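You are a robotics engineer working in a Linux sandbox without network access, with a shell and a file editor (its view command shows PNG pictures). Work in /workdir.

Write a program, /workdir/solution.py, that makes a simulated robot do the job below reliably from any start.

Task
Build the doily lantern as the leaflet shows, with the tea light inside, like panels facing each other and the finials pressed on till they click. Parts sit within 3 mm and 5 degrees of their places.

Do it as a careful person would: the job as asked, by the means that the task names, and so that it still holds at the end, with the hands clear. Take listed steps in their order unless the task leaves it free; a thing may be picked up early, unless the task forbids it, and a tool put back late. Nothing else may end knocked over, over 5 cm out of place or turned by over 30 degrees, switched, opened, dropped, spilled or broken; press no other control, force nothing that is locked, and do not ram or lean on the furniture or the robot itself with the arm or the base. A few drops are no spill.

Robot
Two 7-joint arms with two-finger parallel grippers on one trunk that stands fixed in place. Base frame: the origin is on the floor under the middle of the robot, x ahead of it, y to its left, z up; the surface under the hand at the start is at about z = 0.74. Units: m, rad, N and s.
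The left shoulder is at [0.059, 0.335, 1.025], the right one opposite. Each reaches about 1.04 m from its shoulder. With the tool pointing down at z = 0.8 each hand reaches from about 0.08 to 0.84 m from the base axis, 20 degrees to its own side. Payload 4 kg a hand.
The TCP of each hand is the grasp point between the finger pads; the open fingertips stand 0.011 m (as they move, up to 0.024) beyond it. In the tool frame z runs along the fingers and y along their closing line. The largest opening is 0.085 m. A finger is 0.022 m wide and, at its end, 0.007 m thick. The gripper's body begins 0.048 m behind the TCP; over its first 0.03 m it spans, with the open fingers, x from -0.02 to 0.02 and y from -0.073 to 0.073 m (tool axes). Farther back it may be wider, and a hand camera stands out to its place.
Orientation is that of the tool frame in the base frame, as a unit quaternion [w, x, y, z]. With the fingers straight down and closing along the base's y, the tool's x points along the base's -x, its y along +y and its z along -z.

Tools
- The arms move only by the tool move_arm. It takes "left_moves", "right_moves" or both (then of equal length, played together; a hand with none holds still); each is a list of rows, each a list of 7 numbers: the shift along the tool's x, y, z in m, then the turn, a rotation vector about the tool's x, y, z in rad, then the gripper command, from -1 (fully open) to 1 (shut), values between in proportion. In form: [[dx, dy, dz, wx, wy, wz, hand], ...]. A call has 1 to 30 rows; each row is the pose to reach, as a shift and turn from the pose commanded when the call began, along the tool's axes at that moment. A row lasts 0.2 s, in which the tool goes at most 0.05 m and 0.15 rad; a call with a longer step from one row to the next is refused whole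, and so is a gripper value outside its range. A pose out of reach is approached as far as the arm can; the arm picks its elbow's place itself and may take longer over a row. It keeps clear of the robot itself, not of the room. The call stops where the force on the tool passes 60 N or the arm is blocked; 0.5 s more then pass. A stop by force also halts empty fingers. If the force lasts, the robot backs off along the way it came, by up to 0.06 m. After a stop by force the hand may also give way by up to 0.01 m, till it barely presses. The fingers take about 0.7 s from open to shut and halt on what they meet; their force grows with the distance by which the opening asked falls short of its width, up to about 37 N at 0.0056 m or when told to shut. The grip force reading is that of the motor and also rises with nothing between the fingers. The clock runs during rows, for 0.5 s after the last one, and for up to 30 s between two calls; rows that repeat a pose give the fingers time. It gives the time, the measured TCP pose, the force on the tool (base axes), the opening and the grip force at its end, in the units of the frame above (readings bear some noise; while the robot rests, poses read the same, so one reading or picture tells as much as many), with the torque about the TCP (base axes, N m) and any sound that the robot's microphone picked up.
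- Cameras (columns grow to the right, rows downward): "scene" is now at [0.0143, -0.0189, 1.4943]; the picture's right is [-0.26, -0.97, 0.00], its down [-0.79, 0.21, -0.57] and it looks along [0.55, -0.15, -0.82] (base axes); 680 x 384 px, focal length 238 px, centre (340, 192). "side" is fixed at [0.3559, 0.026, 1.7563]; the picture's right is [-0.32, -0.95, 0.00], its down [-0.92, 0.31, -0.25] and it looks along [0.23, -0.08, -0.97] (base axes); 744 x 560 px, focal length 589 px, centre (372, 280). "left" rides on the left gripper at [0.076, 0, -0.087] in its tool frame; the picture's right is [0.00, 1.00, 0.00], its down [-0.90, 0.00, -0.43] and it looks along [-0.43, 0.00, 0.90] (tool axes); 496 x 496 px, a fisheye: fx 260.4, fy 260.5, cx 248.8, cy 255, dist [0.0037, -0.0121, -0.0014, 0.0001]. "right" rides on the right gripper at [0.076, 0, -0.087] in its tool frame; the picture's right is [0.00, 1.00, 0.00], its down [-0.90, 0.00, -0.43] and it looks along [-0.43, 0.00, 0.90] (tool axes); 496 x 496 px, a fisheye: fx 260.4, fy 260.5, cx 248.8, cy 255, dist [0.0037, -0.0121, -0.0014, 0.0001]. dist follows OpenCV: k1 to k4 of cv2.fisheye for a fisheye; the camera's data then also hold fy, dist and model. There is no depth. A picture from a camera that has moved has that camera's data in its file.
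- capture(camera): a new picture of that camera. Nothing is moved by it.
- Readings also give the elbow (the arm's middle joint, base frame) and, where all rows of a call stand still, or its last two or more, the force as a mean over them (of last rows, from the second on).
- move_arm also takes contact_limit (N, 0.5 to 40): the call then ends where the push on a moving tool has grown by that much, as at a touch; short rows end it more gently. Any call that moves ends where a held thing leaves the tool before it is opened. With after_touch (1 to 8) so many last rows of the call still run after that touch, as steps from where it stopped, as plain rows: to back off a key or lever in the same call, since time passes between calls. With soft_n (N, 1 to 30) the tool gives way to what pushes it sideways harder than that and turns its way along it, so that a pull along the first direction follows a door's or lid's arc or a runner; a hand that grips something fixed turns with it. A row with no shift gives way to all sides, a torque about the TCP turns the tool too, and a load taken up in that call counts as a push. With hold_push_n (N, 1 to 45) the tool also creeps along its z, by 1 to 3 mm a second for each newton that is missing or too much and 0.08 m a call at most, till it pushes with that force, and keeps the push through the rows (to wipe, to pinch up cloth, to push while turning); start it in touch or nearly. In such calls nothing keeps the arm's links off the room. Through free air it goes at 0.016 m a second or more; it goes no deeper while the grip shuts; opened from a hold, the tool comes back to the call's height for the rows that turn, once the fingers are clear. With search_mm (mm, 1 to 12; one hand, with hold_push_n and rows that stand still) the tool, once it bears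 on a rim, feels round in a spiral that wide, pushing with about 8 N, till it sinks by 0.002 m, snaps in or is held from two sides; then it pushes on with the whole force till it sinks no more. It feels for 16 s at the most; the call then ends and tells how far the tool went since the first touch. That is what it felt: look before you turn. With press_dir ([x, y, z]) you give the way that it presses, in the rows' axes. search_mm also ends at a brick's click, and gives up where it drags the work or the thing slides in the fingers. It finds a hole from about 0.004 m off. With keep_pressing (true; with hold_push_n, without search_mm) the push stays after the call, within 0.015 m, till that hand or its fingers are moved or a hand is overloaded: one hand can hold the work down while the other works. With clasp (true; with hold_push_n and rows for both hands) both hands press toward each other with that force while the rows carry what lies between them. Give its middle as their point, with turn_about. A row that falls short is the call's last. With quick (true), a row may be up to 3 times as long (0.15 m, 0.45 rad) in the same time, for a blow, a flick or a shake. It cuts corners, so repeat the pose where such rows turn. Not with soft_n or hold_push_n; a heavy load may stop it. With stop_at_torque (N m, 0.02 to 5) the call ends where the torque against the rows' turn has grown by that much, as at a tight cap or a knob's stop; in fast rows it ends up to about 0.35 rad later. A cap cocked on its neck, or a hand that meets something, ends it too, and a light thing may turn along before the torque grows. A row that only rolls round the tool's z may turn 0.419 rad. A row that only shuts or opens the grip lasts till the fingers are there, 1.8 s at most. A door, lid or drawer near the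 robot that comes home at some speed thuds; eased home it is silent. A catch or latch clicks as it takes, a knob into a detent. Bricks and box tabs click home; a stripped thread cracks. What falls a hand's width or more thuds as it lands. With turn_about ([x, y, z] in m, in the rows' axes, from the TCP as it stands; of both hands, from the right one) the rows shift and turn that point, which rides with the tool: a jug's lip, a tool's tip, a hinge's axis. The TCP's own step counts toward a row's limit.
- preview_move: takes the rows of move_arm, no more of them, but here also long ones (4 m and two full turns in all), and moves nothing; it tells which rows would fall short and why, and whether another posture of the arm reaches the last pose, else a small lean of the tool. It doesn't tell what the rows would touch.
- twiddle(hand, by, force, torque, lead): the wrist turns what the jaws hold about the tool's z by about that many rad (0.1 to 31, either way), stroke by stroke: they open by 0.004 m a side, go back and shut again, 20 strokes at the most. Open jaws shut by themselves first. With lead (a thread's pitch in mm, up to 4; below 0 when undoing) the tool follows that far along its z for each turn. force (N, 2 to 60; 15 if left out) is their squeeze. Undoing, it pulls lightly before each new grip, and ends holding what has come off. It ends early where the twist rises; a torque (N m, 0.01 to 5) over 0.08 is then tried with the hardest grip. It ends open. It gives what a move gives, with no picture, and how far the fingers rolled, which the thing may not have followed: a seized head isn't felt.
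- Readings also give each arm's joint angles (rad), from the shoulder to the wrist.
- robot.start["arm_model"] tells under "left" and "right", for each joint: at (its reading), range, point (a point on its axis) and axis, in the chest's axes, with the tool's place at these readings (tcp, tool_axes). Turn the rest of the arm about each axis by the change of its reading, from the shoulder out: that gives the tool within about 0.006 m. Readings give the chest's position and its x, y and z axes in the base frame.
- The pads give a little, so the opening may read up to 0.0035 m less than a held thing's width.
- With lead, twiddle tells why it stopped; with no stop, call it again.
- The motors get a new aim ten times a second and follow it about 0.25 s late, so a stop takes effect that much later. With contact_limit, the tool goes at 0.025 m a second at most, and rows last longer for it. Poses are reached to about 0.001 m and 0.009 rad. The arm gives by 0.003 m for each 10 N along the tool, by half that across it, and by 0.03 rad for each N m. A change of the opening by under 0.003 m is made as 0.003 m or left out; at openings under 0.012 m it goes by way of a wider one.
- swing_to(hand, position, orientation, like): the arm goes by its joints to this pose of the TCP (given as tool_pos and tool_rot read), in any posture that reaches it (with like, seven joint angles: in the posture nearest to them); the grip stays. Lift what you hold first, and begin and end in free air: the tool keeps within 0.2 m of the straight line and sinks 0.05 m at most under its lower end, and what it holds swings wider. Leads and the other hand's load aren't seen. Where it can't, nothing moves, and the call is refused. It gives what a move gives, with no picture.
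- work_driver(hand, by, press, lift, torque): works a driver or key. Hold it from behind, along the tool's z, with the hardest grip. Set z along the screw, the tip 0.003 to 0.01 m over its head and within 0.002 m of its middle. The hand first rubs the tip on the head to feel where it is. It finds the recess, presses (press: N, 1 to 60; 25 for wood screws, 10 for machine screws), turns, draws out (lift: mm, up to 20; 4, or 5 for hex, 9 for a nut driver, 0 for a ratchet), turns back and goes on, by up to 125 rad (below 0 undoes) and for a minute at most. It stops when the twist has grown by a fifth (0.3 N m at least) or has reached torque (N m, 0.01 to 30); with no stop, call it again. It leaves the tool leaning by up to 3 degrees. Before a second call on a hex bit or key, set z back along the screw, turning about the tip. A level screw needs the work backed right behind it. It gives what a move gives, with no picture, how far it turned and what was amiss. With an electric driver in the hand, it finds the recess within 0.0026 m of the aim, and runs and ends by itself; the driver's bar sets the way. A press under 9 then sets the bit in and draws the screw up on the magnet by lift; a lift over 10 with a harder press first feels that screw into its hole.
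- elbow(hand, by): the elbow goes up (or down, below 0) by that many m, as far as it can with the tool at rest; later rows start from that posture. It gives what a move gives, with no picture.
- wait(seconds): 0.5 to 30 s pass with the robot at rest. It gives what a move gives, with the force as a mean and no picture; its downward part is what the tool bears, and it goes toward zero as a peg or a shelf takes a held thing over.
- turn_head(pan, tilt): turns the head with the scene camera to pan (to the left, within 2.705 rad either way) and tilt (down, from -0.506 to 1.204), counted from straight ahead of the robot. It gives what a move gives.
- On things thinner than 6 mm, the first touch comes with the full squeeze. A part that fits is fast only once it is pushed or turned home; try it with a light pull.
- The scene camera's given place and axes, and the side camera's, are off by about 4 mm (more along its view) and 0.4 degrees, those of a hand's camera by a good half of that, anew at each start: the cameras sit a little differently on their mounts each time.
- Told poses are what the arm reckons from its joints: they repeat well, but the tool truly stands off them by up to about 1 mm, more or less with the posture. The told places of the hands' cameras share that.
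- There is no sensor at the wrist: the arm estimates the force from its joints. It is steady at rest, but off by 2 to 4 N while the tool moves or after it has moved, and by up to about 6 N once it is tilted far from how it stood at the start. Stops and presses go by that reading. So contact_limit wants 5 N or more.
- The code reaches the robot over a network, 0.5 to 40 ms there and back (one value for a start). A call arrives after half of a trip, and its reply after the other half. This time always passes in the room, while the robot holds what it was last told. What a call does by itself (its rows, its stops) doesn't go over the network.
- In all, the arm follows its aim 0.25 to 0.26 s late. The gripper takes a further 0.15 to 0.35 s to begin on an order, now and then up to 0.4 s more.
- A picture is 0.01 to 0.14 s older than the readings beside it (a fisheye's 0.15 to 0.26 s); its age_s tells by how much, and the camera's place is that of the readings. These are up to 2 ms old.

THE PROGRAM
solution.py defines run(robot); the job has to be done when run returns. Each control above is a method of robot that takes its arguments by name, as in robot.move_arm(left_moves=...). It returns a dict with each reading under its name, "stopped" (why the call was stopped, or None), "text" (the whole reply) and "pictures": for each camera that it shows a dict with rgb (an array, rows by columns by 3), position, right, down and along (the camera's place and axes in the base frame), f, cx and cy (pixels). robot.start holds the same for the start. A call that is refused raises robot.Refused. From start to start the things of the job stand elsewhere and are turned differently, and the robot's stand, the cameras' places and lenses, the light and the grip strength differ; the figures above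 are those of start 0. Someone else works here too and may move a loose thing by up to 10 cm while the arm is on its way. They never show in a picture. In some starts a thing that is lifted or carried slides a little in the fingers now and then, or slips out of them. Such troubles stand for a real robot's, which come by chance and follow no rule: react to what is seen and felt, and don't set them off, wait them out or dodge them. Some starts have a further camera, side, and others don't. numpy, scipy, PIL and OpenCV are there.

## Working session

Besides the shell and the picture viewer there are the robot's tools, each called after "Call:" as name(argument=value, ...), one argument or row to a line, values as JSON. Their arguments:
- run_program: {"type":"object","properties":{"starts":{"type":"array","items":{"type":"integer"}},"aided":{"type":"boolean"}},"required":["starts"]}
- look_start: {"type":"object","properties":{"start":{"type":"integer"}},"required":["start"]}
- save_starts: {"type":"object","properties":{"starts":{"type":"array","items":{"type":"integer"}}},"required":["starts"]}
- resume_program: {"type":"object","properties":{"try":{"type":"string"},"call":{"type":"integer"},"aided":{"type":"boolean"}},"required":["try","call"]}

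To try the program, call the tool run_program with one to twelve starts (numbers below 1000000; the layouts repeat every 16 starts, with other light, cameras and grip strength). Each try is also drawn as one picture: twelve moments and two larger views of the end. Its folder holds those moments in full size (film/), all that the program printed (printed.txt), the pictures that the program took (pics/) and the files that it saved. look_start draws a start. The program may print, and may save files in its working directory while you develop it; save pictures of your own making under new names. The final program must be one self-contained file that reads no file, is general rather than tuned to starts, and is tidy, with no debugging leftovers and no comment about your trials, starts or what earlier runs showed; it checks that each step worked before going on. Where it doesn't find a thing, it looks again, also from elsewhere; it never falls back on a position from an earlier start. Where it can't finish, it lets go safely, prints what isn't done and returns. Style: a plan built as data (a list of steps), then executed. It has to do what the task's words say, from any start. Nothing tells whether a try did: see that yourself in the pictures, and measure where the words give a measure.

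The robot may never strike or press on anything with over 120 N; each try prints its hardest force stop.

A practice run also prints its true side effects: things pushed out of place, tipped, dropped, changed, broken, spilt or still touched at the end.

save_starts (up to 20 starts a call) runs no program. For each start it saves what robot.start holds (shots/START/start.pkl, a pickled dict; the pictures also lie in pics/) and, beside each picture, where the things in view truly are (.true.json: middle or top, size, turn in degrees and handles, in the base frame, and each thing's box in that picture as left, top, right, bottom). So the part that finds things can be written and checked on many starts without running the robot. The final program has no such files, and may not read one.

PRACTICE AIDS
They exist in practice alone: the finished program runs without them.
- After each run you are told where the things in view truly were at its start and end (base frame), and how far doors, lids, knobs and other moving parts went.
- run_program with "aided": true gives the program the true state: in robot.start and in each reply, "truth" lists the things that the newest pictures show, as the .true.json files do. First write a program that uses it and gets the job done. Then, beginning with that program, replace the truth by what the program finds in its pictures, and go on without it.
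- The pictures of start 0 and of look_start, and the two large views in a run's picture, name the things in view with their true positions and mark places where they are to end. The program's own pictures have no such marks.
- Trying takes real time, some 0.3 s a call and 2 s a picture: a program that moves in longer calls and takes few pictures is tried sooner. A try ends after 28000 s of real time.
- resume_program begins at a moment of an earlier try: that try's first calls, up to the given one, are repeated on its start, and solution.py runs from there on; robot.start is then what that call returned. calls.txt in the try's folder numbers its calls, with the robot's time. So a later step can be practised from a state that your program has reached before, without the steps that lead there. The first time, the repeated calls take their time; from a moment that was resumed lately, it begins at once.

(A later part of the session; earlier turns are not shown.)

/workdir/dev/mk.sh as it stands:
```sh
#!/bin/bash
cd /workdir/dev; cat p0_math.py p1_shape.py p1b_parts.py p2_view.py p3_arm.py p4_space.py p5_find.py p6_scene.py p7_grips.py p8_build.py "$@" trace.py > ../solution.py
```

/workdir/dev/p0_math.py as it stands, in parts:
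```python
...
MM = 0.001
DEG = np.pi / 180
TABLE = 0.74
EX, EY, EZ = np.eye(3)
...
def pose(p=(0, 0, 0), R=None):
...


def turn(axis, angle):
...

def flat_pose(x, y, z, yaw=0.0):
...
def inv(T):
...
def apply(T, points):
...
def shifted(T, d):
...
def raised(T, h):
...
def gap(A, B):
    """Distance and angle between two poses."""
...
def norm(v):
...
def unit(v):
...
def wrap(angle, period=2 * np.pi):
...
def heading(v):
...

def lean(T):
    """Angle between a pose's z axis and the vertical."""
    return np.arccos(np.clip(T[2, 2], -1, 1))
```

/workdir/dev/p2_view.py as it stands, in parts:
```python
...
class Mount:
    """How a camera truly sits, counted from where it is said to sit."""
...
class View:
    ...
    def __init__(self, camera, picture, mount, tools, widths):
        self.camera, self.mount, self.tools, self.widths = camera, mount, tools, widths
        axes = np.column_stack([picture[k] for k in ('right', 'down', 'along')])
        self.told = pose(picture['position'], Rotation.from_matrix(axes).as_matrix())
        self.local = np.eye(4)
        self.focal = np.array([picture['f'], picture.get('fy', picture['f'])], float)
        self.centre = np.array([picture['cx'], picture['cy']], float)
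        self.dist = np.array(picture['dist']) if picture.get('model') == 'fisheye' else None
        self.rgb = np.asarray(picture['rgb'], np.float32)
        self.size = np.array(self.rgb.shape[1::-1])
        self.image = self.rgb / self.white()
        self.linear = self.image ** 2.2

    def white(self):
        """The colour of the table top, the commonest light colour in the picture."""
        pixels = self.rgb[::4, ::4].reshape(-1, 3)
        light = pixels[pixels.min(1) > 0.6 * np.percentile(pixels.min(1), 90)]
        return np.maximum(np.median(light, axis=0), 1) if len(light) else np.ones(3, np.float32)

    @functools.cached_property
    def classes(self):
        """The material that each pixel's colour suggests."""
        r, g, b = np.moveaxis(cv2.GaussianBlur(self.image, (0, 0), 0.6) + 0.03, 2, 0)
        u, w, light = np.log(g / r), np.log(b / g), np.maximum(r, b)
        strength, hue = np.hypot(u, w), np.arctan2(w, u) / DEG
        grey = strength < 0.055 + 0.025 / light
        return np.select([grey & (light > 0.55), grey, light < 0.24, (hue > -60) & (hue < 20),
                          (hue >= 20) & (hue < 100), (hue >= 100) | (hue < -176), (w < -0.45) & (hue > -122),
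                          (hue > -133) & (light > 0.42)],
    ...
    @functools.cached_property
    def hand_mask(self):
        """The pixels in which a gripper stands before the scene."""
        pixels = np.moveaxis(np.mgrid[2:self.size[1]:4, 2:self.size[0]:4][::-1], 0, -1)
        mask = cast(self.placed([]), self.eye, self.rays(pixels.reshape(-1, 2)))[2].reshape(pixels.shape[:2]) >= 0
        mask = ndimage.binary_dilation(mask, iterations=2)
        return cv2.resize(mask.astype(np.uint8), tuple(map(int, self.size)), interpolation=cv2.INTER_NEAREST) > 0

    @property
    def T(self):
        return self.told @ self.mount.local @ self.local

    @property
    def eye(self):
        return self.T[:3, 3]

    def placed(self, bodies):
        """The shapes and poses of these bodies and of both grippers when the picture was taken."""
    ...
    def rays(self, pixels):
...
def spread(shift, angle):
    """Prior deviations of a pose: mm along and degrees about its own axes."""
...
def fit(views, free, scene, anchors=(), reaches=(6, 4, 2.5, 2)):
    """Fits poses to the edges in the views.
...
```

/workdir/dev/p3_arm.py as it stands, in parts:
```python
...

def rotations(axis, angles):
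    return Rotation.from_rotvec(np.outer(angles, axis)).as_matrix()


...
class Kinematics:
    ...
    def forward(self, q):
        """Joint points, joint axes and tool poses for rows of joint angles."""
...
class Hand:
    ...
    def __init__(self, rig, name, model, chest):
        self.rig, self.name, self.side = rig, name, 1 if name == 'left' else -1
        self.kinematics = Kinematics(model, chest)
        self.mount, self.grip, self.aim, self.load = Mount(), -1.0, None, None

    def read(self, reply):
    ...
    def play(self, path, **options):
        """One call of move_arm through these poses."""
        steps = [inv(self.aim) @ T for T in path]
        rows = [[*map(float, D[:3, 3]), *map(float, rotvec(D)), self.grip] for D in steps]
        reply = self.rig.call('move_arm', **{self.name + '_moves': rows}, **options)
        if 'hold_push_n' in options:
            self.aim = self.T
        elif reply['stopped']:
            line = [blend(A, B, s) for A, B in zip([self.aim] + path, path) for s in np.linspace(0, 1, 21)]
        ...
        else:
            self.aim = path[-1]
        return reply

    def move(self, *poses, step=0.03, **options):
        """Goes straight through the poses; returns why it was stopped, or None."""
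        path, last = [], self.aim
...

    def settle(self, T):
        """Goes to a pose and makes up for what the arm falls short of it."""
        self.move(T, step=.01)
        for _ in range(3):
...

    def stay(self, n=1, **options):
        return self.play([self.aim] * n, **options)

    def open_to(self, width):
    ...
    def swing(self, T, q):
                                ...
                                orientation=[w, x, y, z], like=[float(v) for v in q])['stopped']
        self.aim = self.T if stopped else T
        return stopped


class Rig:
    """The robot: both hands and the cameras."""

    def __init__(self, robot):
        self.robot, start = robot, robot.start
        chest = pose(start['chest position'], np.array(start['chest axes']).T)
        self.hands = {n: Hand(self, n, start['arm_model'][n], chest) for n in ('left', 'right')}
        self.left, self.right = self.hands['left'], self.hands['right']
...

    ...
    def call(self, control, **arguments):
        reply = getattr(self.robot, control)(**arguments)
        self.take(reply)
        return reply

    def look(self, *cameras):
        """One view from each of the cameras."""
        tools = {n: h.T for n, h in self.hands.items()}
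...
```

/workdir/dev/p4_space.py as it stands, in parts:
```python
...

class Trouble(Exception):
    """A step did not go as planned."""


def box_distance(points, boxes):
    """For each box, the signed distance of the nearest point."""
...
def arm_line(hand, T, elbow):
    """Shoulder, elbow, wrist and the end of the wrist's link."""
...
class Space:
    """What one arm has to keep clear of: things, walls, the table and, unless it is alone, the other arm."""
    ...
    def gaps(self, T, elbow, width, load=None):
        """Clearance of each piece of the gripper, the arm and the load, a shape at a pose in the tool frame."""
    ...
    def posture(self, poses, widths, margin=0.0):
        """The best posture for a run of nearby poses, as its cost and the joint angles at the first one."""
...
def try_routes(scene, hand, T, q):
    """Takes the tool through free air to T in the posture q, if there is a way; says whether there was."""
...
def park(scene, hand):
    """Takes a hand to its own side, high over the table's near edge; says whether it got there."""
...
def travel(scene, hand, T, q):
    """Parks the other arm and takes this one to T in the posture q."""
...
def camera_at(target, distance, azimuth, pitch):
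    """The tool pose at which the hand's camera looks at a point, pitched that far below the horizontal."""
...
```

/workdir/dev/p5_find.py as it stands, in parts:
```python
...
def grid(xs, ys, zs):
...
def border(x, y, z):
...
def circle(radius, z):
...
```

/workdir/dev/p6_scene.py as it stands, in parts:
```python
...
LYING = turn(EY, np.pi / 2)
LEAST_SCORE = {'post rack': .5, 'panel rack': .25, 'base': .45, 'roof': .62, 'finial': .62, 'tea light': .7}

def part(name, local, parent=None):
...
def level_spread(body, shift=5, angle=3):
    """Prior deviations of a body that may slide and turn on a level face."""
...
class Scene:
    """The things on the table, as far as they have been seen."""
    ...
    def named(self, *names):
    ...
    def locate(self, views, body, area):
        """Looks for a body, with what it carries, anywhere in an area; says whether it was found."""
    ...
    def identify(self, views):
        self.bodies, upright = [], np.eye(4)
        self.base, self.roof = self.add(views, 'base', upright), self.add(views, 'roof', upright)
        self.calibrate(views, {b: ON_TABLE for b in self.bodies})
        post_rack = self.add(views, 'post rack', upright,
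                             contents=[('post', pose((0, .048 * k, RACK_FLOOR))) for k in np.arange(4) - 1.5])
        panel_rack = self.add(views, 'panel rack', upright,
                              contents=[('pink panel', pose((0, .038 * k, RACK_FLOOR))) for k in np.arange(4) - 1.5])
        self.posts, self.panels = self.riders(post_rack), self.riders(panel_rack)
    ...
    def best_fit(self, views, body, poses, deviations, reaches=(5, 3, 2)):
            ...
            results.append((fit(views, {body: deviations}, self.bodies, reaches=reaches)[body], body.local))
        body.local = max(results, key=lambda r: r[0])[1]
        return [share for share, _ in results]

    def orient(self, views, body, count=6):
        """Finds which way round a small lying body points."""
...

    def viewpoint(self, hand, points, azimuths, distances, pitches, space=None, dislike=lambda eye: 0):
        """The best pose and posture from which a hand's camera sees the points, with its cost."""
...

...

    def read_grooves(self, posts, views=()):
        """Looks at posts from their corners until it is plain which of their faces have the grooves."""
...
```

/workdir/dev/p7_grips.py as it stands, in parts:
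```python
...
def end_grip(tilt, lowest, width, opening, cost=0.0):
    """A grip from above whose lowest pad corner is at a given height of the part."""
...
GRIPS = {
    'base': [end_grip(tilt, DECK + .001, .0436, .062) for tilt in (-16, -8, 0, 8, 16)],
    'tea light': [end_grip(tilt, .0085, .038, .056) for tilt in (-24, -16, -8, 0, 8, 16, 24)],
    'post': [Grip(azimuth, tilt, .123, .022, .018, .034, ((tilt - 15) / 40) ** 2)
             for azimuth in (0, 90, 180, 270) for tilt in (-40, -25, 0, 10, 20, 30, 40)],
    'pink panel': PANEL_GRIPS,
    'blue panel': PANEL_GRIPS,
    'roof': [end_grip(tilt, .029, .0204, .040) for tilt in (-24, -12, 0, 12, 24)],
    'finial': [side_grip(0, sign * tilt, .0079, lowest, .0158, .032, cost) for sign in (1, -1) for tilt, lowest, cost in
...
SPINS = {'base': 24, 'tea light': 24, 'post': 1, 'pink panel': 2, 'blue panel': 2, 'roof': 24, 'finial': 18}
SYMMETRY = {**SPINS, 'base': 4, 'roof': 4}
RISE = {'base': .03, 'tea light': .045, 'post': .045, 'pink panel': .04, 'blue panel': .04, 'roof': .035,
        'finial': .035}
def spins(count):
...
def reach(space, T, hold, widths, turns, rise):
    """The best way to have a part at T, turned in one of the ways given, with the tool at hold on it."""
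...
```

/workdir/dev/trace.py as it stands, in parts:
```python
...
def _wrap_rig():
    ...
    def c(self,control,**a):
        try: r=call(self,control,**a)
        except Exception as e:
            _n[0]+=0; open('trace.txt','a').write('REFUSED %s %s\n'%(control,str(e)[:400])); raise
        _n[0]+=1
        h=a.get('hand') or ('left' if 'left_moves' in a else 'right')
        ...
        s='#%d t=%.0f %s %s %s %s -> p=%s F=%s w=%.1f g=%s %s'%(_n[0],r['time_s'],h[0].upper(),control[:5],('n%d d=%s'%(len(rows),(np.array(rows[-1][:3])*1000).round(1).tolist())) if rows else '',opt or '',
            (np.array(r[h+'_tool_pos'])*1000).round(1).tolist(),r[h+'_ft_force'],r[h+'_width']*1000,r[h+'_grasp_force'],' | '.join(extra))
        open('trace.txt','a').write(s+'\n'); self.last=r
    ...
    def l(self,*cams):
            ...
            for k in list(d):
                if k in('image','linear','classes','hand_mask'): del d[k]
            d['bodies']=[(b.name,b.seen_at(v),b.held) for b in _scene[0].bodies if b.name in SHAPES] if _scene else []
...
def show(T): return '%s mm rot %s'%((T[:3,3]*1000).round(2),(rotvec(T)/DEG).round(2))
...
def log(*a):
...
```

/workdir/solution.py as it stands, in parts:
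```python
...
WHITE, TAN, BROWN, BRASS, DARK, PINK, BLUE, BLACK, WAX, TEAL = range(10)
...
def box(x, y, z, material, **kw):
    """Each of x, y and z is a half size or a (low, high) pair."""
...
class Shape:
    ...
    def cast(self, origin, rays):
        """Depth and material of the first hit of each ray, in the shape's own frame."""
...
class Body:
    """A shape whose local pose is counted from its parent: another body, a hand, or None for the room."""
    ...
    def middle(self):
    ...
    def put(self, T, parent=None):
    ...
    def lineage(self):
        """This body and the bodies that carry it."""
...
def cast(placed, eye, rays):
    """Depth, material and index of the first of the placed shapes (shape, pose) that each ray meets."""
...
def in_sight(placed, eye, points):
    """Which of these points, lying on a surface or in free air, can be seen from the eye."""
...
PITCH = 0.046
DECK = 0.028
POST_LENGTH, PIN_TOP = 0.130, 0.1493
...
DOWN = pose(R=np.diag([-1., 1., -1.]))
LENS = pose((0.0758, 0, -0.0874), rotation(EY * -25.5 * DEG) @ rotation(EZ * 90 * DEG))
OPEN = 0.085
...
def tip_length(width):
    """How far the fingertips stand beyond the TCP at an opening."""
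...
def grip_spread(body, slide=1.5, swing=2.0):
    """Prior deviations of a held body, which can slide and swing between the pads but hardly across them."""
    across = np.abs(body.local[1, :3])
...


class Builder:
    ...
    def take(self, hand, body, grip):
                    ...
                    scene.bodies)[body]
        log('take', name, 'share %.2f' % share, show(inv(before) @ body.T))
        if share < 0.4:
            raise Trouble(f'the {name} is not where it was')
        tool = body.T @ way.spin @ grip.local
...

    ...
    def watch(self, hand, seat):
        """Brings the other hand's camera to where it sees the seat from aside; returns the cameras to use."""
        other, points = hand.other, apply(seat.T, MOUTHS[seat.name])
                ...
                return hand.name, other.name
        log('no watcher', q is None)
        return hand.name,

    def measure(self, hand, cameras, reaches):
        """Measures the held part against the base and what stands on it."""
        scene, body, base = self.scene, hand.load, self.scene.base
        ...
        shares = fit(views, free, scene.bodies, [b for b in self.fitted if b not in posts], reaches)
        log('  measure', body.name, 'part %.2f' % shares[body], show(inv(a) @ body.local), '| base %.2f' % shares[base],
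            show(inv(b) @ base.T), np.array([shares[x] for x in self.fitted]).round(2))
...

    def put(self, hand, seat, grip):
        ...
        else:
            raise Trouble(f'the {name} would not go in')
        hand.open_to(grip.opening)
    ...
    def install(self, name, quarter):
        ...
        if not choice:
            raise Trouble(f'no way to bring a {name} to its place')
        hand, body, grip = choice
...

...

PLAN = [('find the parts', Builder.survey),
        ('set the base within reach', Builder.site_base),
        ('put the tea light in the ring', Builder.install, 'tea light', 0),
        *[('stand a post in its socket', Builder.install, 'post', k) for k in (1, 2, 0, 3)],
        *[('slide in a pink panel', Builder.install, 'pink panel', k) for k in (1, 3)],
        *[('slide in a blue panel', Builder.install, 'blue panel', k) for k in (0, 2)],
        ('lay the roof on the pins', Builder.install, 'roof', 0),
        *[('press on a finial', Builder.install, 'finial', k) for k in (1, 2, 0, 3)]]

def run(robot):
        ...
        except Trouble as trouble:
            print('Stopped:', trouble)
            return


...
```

```bash
cd /workdir
cd dev; python - <<'EOF'
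p='p3_arm.py'; s=open(p).read()
i=s.index('    def settle('); j=s.index('    def stay(')
s=s[:i]+'''    def settle(self, T, point):
        """Goes to a pose. As the joints move in steps, it tries slight leans until a carried point is on the spot."""
        misses = [np.zeros(3)]
        for sway in SWAYS:
            self.move(shifted(turn(sway, 0.25 * DEG) @ shifted(T, -point), point - np.mean(misses, 0)))
            miss = apply(self.T @ inv(T), point) - point
            misses.append(miss + np.mean(misses, 0))
            if norm(miss[:2]) < 0.35 * MM:
                break
        log('    settle', len(misses) - 1, (miss * 1000).round(1))

'''+s[j:]
s=s.replace('''def rotations(''','''SWAYS = [(0, 0, 0), (1, 0, 0), (0, 1, 0), (-1, 0, 0), (0, -1, 0), (1, 1, 0), (-1, -1, 0)]


class Trouble(Exception):
    """A step did not go as planned."""


class Astray(Trouble):
    """A thing is not where it was thought to be."""

    def __init__(self, body, why):
        super().__init__(f'the {body.name} {why}')
        self.body = body


def rotations(''',1)
s=s.replace('''        else:
            self.aim = path[-1]
        return reply
''','''        else:
            self.aim = path[-1]
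        self.check_load()
        return reply
''')
s=s.replace('''        self.aim = self.T if stopped else T
        return stopped
''','''        self.aim = self.T if stopped else T
        self.check_load()
        return stopped

    def check_load(self):
        body = self.load
        if body and self.width < max(self.held_width - 0.004, 0.0012):
            self.load = None
            body.put(body.T)
            raise Astray(body, 'slipped out of the fingers')
''')
s=s.replace("self.mount, self.grip, self.aim, self.load = Mount(), -1.0, None, None","self.mount, self.grip, self.aim, self.load, self.held_width = Mount(), -1.0, None, None, 0.0")
s=s.replace("self.robot, start = robot, robot.start","self.robot, self.clicks, start = robot, 0, robot.start")
s=s.replace('''        self.take(reply)
        return reply
''','''        self.take(reply)
        self.clicks += any(line.startswith('heard') and ('snap' in line or 'click' in line)
                           for line in reply['text'].splitlines())
        return reply
''')
open(p,'w').write(s)

p='p4_space.py'; s=open(p).read()
s=s.replace('''class Trouble(Exception):
    """A step did not go as planned."""


''','')
open(p,'w').write(s)

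p='p2_view.py'; s=open(p).read()
i=s.index('    @functools.cached_property\n    def hand_mask'); j=s.index('    @property\n    def T(self)')
s=s[:i]+'''    def hide(self, bodies):
        """Marks the pixels in which a gripper or one of these bodies stands."""
        pixels = np.moveaxis(np.mgrid[2:self.size[1]:4, 2:self.size[0]:4][::-1], 0, -1)
        index = cast(self.placed(bodies), self.eye, self.rays(pixels.reshape(-1, 2)))[2].reshape(pixels.shape[:2])
        mask = ndimage.binary_dilation(index >= len(bodies), iterations=2) | ndimage.binary_dilation(index >= 0)
        self.hidden = cv2.resize(mask.astype(np.uint8), tuple(map(int, self.size)), interpolation=cv2.INTER_NEAREST) > 0

'''+s[j:]
s=s.replace("        self.linear = self.image ** 2.2\n","        self.linear = self.image ** 2.2\n        self.hidden = None\n")
open(p,'w').write(s)

p='p5_find.py'; s=open(p).read()
s=s.replace('hand_mask','hidden')
open(p,'w').write(s)

p='p6_scene.py'; s=open(p).read()
s=s.replace('''        self.bodies, upright = [], np.eye(4)
''','''        self.bodies, upright = [], np.eye(4)
        for view in views:
            view.hide([])
''')
i=s.index('    def viewpoint('); j=s.index('    def read_grooves')
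s=s[:i]+'''    def viewpoints(self, hand, points, azimuths, distances, pitches, space, dislike=lambda eye: 0, count=3):
        """The best few poses and postures from which a hand's camera sees the points, with their costs."""
        placed = [(b.shape, b.T) for b in self.bodies] + space.blinds
        target, options, best = points.mean(0) + EZ * 0.02, [], []
        for azimuth, distance, pitch in itertools.product(azimuths, distances, pitches):
            T = camera_at(target, distance, azimuth, pitch * DEG)
            options.append((4 * distance + dislike((T @ LENS)[:3, 3]), T))
        for cost, T in sorted(options, key=first):
            limit = best[-1][0] if len(best) == count else np.inf
            if cost < limit:
                effort, q = space.posture([T], [OPEN], margin=0.025)
                if cost + effort < limit:
                    cost += effort + 3 * (1 - in_sight(placed, (T @ LENS)[:3, 3], points).mean())
                    best = sorted(best + [(cost, hand, T, q)], key=first)[:count]
        return best

    def look_at(self, points, azimuths, distances=(.2, .25, .3), pitches=(35, 48, 60)):
        """A view of the points by the empty hand that gets the best one."""
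        options = [option for hand in self.rig.hands.values() if not hand.load for option in
                   self.viewpoints(hand, points, azimuths, distances, pitches, Space(self, hand, alone=True), count=1)]
        if not options:
            return []
        _, hand, T, q = min(options, key=first)
        hand.open_to(OPEN)
        travel(self, hand, T, q)
        return self.rig.look(hand.name)

    def confirm(self, views, body):
        """Measures a body and its carrier anew; says whether they are about where they were."""
        free = {b: level_spread(b, 1, 1) for b in body.lineage()}
        free[body.lineage()[-1]] = level_spread(body.lineage()[-1], 2.5, 10 if body.name == 'finial' else 1.5)
        free.update({v: spread(.5, .05) for v in views})
        before = body.T
        shares = fit(views, free, self.bodies)
        if body.name == 'finial':
            shares[body] = self.orient(views, body, 2)
        log('confirm', body.name, np.array(list(shares.values())).round(2), show(inv(before) @ body.T))
        return min(shares.values()) > 0.55

    def refind(self, body):
        """Looks for a thing that was moved or dropped: round its last place first, then everywhere."""
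        self.bodies = [b for b in self.bodies if body not in b.lineage()]
        group, spot = [body] + [b for b in self.posts + self.panels + [self.tea, self.roof] + self.finials
                                if body in b.lineage()[1:]], body.middle * (1, 1, 0) + EZ * TABLE
        others, views = self.bodies, []
        self.bodies = others + self.unknown
        for azimuth in (0, 110, -110):
            views += self.look_at(spot + circle(.07, .01), (azimuth + np.arange(-40, 41, 20)) * DEG, (.3, .36), (60, 75))
        self.bodies = others + group
        for view in views:
            view.hide(others)
        if not self.locate(views, body, spot[:2] + np.array([[-.14], [.14]])):
            raise Trouble(f'the {body.name} was not found again')
        if body.name == 'finial':
            self.orient(views, body)
        shares = fit(views, {body: level_spread(body)}, self.bodies, group[1:])
        log('refound', body.name, show(body.T), shares[body])

'''+s[j:]
s=s.replace("key=lambda r: r[0]","key=first")
open(p,'w').write(s)

p='p0_math.py'; s=open(p).read()
s=s.replace('''def lean(T):''','''def first(option):
    return option[0]


def lean(T):''')
open(p,'w').write(s)

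p='p7_grips.py'; s=open(p).read()
s=s.replace("end_grip(tilt, .029, .0204, .040)","end_grip(tilt, .029, .022, .040)")
open(p,'w').write(s)
EOF
cat > p8_build.py <<'EOF'
# ---------------------------------------------------------------- taking parts and putting them in

ENTRY = {'tea light': .0074, 'post': .020, 'pink panel': .110, 'blue panel': .110, 'roof': .0193, 'finial': .0123}
HOVER = {'base': .03, 'tea light': .04, 'post': .045, 'pink panel': .15, 'blue panel': .15, 'roof': .045,
         'finial': .035}
SEATS = {'tea light': pose((0, 0, DECK)), 'post': pose((-PITCH, -PITCH, .008)), 'pink panel': pose((0, -PITCH, DECK)),
         'blue panel': pose((0, -PITCH, DECK)), 'roof': pose((0, 0, .138)), 'finial': pose((-PITCH, -PITCH, .145))}
MOUTHS = {'tea light': circle(.023, .008), 'post': border(.011, .011, .022), 'roof': border(.05, .05, .03),
          'pink panel': grid((-.039, .039), 0, (.113, .125)), 'blue panel': grid((-.039, .039), 0, (.113, .125)),
          'finial': grid(0, 0, (.010, .014, .018, .036))}
PECKS = [np.zeros(2)] * 2 + [np.array([np.cos(2.4 * k), np.sin(2.4 * k)]) * 0.4 * MM * np.sqrt(k) for k in range(1, 23)]
LANTERN = Shape(box(.064, .064, (0, .167), BROWN, edged=False), box(.011, .011, (.167, .186), BRASS, edged=False))
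ROOM_AROUND = {'finial': (.02, .09), 'tea light': (.025, .04), 'roof': (.02, .05)}
TRIES = 6


def grip_spread(body, slide=1.5, swing=2.0):
    """Prior deviations of a held body, which can slide and swing between the pads but hardly across them."""
    across = np.abs(body.local[1, :3])
    return spread(.4 + slide * np.sqrt(np.maximum(1 - across ** 2, 0)), .6 + swing * across)


def room_around(shape, T, body):
    """The distance on the table between a shape at T and a body."""
    corners = apply(T @ turn(EZ, 0), shape.corners)
    frame = flat_pose(*T[:2, 3], 0, heading(T[:, np.abs(T[2, :3]).argmin()]))
    corners = apply(inv(frame), corners)
    outline = np.array([[corners.min(0) - EZ, corners.max(0) + EZ]])
    return box_distance(apply(inv(frame) @ body.T, body.shape.skin), outline)[0]


class Builder:
    def __init__(self, robot):
        self.rig = Rig(robot)
        self.scene = Scene(self.rig)
        self.hands = list(self.rig.hands.values())
        self.fitted = []

    # ---- choosing

    def way_to_take(self, hand, body, grip, space=None):
        space = space or Space(self.scene, hand, [body], alone=True)
        return reach(space, body.T, grip.local, grip.widths, spins(SPINS[body.name]), RISE[body.name])

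    def way_to_put(self, hand, seat, grip, hold, space=None):
        space = space or Space(self.scene, hand, alone=True)
        return reach(space, seat.T, hold, grip.widths, spins(SYMMETRY[seat.name]), HOVER[seat.name])

    def choose(self, bodies, seat, limit=np.inf):
        """The hand, part and grip with which a seat is filled most easily, or None."""
        best, least = None, limit
        for hand in self.hands:
            spaces = {b: Space(self.scene, hand, [b], alone=True) for b in bodies}
            for grip in sorted(GRIPS[seat.name], key=lambda g: g.cost):
                if grip.cost < least:
                    way, body = min(((self.way_to_take(hand, b, grip, spaces[b]), b) for b in bodies),
                                    key=lambda option: option[0].cost)
                    cost = way.cost + grip.cost
                    if cost < least:
                        cost += self.way_to_put(hand, seat, grip, way.spin @ grip.local, spaces[body]).cost
                    if cost < least:
                        best, least = (hand, body, grip), cost
        log('choose', seat.name, best and (best[0].name, best[2].tilt), round(least, 2))
        return best

    # ---- taking and laying down

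    def take(self, hand, body, grip):
        scene, name, rise = self.scene, body.name, RISE[body.name]
        way = self.way_to_take(hand, body, grip)
        hand.open_to(grip.opening)
        travel(scene, hand, raised(way.T, rise), way.q)
        if not scene.confirm(self.rig.look(hand.name), body):
            raise Astray(body.lineage()[-1], 'is not where it was')
        tool = body.T @ way.spin @ grip.local
        if gap(tool, way.T)[1] > 12 * DEG:
            raise Trouble(f'the {name} lies another way round')
        hand.move(raised(tool, rise - .005))
        if hand.move(tool, step=.005, contact_limit=8) and hand.T[2, 3] > tool[2, 3] + .002:
            hand.move(raised(tool, rise))
            raise Astray(body.lineage()[-1], 'was in the way of the fingers')
        hand.open_to(max(grip.width - .006, 0))
        hand.stay(2)
        if not max(grip.width - .0035, .0012) < hand.width < grip.width + .0015:
            hand.open_to(grip.opening)
            hand.move(raised(tool, rise))
            raise Astray(body.lineage()[-1], 'was missed by the grip')
        hand.load, hand.held_width = body, hand.width
        body.parent, body.local = hand, inv(way.spin @ grip.local)
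        hand.move(raised(tool, .02), step=.005)
        hand.move(raised(tool, rise), step=.015)

    def let_go(self, hand, grip, T, parent=None):
        body, hand.load = hand.load, None
        hand.open_to(grip.opening)
        body.put(T, parent)
        hand.move(raised(hand.aim, RISE[body.name]), step=.01, contact_limit=10)

    def lay(self, hand, spot, grip):
        """Lays the load down on the table."""
        body = hand.load
        way = self.way_to_put(hand, spot, grip, inv(body.local))
        if way.q is None:
            raise Trouble(f'the {body.name} cannot be laid there')
        travel(self.scene, hand, raised(way.T, HOVER[body.name]), way.q)
        hand.move(raised(way.T, .008), step=.005, contact_limit=10)
        hand.move(raised(way.T, -.001), step=.002, contact_limit=8)
        self.let_go(hand, grip, spot.T @ way.spin)
        if not self.scene.confirm(self.rig.look(hand.name), body):
            raise Astray(body, 'did not stay where it was laid')

    def shift(self, body, places):
        """Moves a part to the first of these places on the table that can be reached."""
        for T in places:
            spot = part(body.name, T)
            choice = self.choose([body], spot)
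            if choice:
                self.take(*choice)
                return self.lay(choice[0], spot, choice[2])
        raise Trouble(f'the {body.name} is out of reach')

    # ---- putting in

    def watch(self, hand, seat):
        """Brings the other hand's camera to where it sees the seat from aside; returns the cameras to use."""
        other, points = hand.other, apply(seat.T, MOUTHS[seat.name])
        space = Space(self.scene, other, sinking=HOVER[seat.name])
        own = unit(((hand.T @ LENS)[:3, 3] - points.mean(0))[:2])
        other.open_to(OPEN)
        for _, _, T, q in self.scene.viewpoints(other, points, np.arange(0, 360, 20) * DEG, (.2, .25, .3), (20, 35, 50),
                                                space, lambda eye: 2 * (unit(eye - points.mean(0))[:2] @ own) ** 2):
            if try_routes(self.scene, other, T, q):
                return hand.name, other.name
        log('no watcher')
        return hand.name,

    def measure(self, hand, cameras, reaches):
        """Measures the held part against the base and what stands on it."""
        scene, body, base = self.scene, hand.load, self.scene.base
        views = self.rig.look(*cameras)
        posts = [b for b in self.fitted if b.name == 'post']
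        for post in posts:
            post.local = post.seat
        free = {body: grip_spread(body), base: spread((2, 2, .7), (.1, .1, 1))}
        free.update({v: spread(1.2, .2) for v in views[1:]})
        free.update({p: spread((.3, .3, .1), (.15, .15, .7)) for p in posts})
        a, b = body.local, base.T
        shares = fit(views, free, scene.bodies, [b for b in self.fitted if b not in posts], reaches)
        log('  measure', body.name, 'part %.2f' % shares[body], show(inv(a) @ body.local), '| base %.2f' % shares[base],
            show(inv(b) @ base.T), np.array([shares[x] for x in self.fitted]).round(2))
        return shares

    def mouth(self, seat):
        """The pose of a seat, moved along with the posts that flank or carry it."""
        tops = [(apply(p.T, EZ * POST_LENGTH), apply(p.parent.T @ p.seat, EZ * POST_LENGTH))
                for p in self.fitted if p.name == 'post' and seat.name != 'post']
        shifts = [true - ideal for true, ideal in tops if norm((ideal - seat.T[:3, 3])[:2]) < .07]
        return shifted(seat.T, np.mean(shifts, 0) * (1, 1, 0)) if shifts else seat.T

    def insert(self, hand, seat, grip):
        scene, body, name, entry = self.scene, hand.load, seat.name, ENTRY[seat.name]
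        way = self.way_to_put(hand, seat, grip, inv(body.local))
        if way.q is None:
            raise Trouble(f'the {name} cannot be brought to its place')
        target = lambda height: raised(self.mouth(seat) @ way.spin @ inv(body.local), height)
        height = lambda: body.T[2, 3] - seat.T[2, 3]
        travel(scene, hand, raised(way.T, HOVER[name]), way.q)
        cameras = self.watch(hand, seat)
        self.measure(hand, cameras, (6, 4, 2.5, 2))
        hand.move(target(HOVER[name] - .01))
        hand.move(target(entry + .004), step=.004, contact_limit=8)
        for attempt, peck in enumerate(PECKS):
            if attempt % 3 == 0 or attempt == 1:
                self.measure(hand, cameras, (4, 2.5, 2))
            start = shifted(target(entry + .0025), seat.T[:3, :2] @ peck)
            hand.settle(start, apply(start @ body.local, np.zeros(3)))
            start = hand.aim
            hand.move(raised(start, -.008), step=.0015, contact_limit=6)
            log('  peck', name, attempt, show(inv(self.mouth(seat)) @ body.T @ inv(way.spin)), hand.force)
            if height() < entry - .003:
                for limit in (8, 12, 18):
                    if height() > (.006 if name == 'finial' else .0018):
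                        hand.move(raised(hand.aim, -height() - .002), step=.004 if height() > .01 else .002,
                                  contact_limit=limit)
                log('  lowered', name, attempt, show(inv(seat.T) @ body.T @ inv(way.spin)), hand.force)
                if height() < (.009 if name == 'finial' else .003):
                    break
            hand.move(raised(start, .0015), step=.005)
        else:
            raise Trouble(f'the {name} would not go in')
        self.let_go(hand, grip, seat.T @ way.spin, seat.parent)
        body.seat = body.local
        views = self.rig.look(*cameras)
        free = {body: spread((1, 1, 2), (1, 1, 2)), **{v: spread(1, .15) for v in views}}
        share = fit(views, free, scene.bodies, [scene.base] + self.fitted, (4, 2.5, 2))[body]
        log('  placed', name, 'share %.2f' % share, show(inv(body.seat) @ body.local))
        body.local = body.seat
        self.fitted.append(body)

    def press(self, finial):
        """Presses a finial down with one fingertip of a shut hand until it clicks."""
        scene, clicks = self.scene, self.rig.clicks
        hold = pose((0, 0, .022)) @ DOWN @ pose((0, .0035, -tip_length(0)))
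        ways = [(reach(Space(scene, hand, [finial], alone=True), finial.T, hold, [0], spins(12), .035), hand)
                for hand in self.hands]
        way, hand = min(ways, key=lambda option: option[0].cost + 2 * norm(option[1].T[:3, 3] - finial.middle))
        hand.open_to(0)
        travel(scene, hand, raised(way.T, .035), way.q)
        for force in (22, 32, 45):
            hand.move(raised(way.T, .008), step=.005, contact_limit=8)
            hand.move(raised(way.T, -.003), step=.0015, contact_limit=6)
            log('  touch', show(inv(way.T) @ hand.T), hand.force)
            hand.stay(8, hold_push_n=force)
            log('  press', force, show(inv(way.T) @ hand.T), hand.force, self.rig.clicks - clicks)
            hand.move(raised(hand.aim, .008), step=.004)
            if self.rig.clicks > clicks:
                break
        hand.move(raised(way.T, .035), step=.01)
        if self.rig.clicks == clicks:
            raise Trouble('a finial did not click')

    # ---- the steps

    def survey(self):
        self.scene.survey()

    def loose(self, but):
        return [b for b in self.scene.bodies if b.parent is None and b is not but]

    def site_cost(self, T):
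        cost = norm((T[:2, 3] - (.49, -.06)) / (.07, .12)) ** 2 + (wrap(heading(T[:, 0]), np.pi / 2) / (25 * DEG)) ** 2
        for body in self.loose(but=self.scene.base):
            room = room_around(LANTERN, T, body)
            least, wish = ROOM_AROUND.get(body.name, (.045, .08))
            cost += np.inf if room < least else 2 * max(0, (wish - room) / (wish - least))
        return cost

    def site_base(self):
        base = self.scene.base
        sites = [(self.site_cost(T), T) for T in
                 (pose(p) for p in grid(np.arange(.41, .62, .015), np.arange(-.30, .08, .015), TABLE))]
        sites.sort(key=first)
        log('site', show(base.T), self.site_cost(base.T), '->', show(sites[0][1]), sites[0][0])
        if self.site_cost(base.T) > sites[0][0] + 2:
            self.shift(base, [T for _, T in sites[:5]])
        base.local = flat_pose(*base.T[:2, 3], TABLE, wrap(heading(base.T[:, 0]), np.pi / 2))

    def seat(self, name, quarter):
        return part(name, turn(EZ, quarter * np.pi / 2) @ SEATS[name], self.scene.base)

    def clear_places(self, body):
        """Places on the table with room all round for a part that lies as this one does, the nearest first."""
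        places = []
        for p in grid(np.arange(.38, .70, .02), np.arange(-.46, .12, .02), body.middle[2]):
            T = shifted(body.T, p - body.middle)
            if all(room_around(body.shape, T, b) > (.11 if b is self.scene.base else .055) for b in self.loose(body)):
                places.append((norm(p - body.middle) + norm(p[:2] - (.52, -.2)), T))
        return [T for _, T in sorted(places, key=first)[:4]]

    def make_room(self):
        """Moves finials away that could not be taken once the lantern stands beside them."""
        scene = self.scene
        for finial in scene.finials:
            if room_around(LANTERN, scene.base.T, finial) < .11:
                known, scene.bodies = scene.bodies, scene.bodies + [Body('lantern', LANTERN, scene.base.T)]
                easy = any(self.way_to_take(hand, finial, grip).cost < 1.5 for hand in self.hands
                           for grip in GRIPS['finial'] if abs(grip.tilt) > 50)
                scene.bodies = known
                if not easy:
                    self.shift(finial, self.clear_places(finial))

    def install(self, name, quarter):
        seat = self.seat(name, quarter)
        spare = [b for b in self.scene.named(name) if b not in self.fitted]
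        choice = self.choose(spare, seat)
        if not choice:
            raise Trouble(f'no way to bring a {name} to its place')
        hand, body, grip = choice
        self.take(hand, body, grip)
        self.insert(hand, seat, grip)
        if name == 'finial':
            self.press(body)

    def finish(self):
        for hand in self.hands:
            hand.open_to(OPEN)
            park(self.scene, hand)

    def perform(self, action, arguments):
        for _ in range(TRIES):
            try:
                return action(self, *arguments)
            except Astray as trouble:
                log('TROUBLE', trouble)
                self.scene.refind(trouble.body)
            except Trouble as trouble:
                log('TROUBLE', trouble)
                if any(hand.load for hand in self.hands):
                    raise
        raise Trouble('too many tries')


PLAN = [('find the parts', Builder.survey),
        ('set the base within reach', Builder.site_base),
        ('make room round the base', Builder.make_room),
        ('put the tea light in the ring', Builder.install, 'tea light', 0),
        *[('stand a post in its socket', Builder.install, 'post', k) for k in (1, 2, 0, 3)],
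        *[('slide in a pink panel', Builder.install, 'pink panel', k) for k in (1, 3)],
        *[('slide in a blue panel', Builder.install, 'blue panel', k) for k in (0, 2)],
        ('lay the roof on the pins', Builder.install, 'roof', 0),
        *[('press on a finial', Builder.install, 'finial', k) for k in (1, 2, 0, 3)],
        ('take the hands away', Builder.finish)]


def run(robot):
    builder = Builder(robot)
    for k, (title, action, *arguments) in enumerate(PLAN):
        log('==', title)
        try:
            builder.perform(action, arguments)
        except Trouble as trouble:
            print('Stopped:', title, trouble)
            return


EOF
python - <<'EOF'
p='trace.py'; s=open(p).read()
s=s.replace("        try: r=call(self,control,**a)\n","""        ag=''
        if control=='swing_to':
            H=self.hands[a['hand']]; sc=Sc0(); sp=Space(sc,H); J,_,TT=H.kinematics.forward(np.linspace(H.q,a['like'],12))
            G=np.array([sp.gaps(T+pose()*0,j[3],H.width) for T,j in zip(TT,J)]) if 0 else np.array([armgap(H,T,j[3]) for T,j in zip(TT,J)])
            ag='armgap min %s end %s'%((G.min(0)*1000).round().astype(int).tolist(),(G[-1]*1000).round().astype(int).tolist())
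        try: r=call(self,control,**a)
""").replace("sc=Sc0(); sp=Space(sc,H); ","").replace("np.array([sp.gaps(T+pose()*0,j[3],H.width) for T,j in zip(TT,J)]) if 0 else ","")
s=s.replace("'REFUSED %s %s\\n'%(control,str(e)[:400])","'REFUSED %s %s %s %s\\n'%(control,str(e)[:400],ag,np.round(a.get('position',0),3))")
s=s.replace("' | '.join(extra))","' | '.join(extra)[:260]+ag)")
s=s.replace("'classes','hand_mask'","'classes','hidden'")
s+='''def armgap(H,T,elbow):
    def pts(h,T,e):
        l=np.vstack([arm_line(h,T,e),apply(T,[EZ*.0])]); return [np.linspace(a,b,8) for a,b in zip(l,l[1:])]
    A,B=pts(H,T,elbow),pts(H.other,H.other.T,H.other.elbow)
    d=lambda a,b: norm(np.vstack(a)[:,None]-np.vstack(b)).min()
    return [d(A[:3],B[:3]),d(A[3:],B[:3]),d(A[:3],B[3:]),d(A[3:],B[3:])]
'''
open(p,'w').write(s)
EOF
./mk.sh; python -c "import ast;ast.parse(open('/workdir/solution.py').read())"
```

```text
(no output)
```

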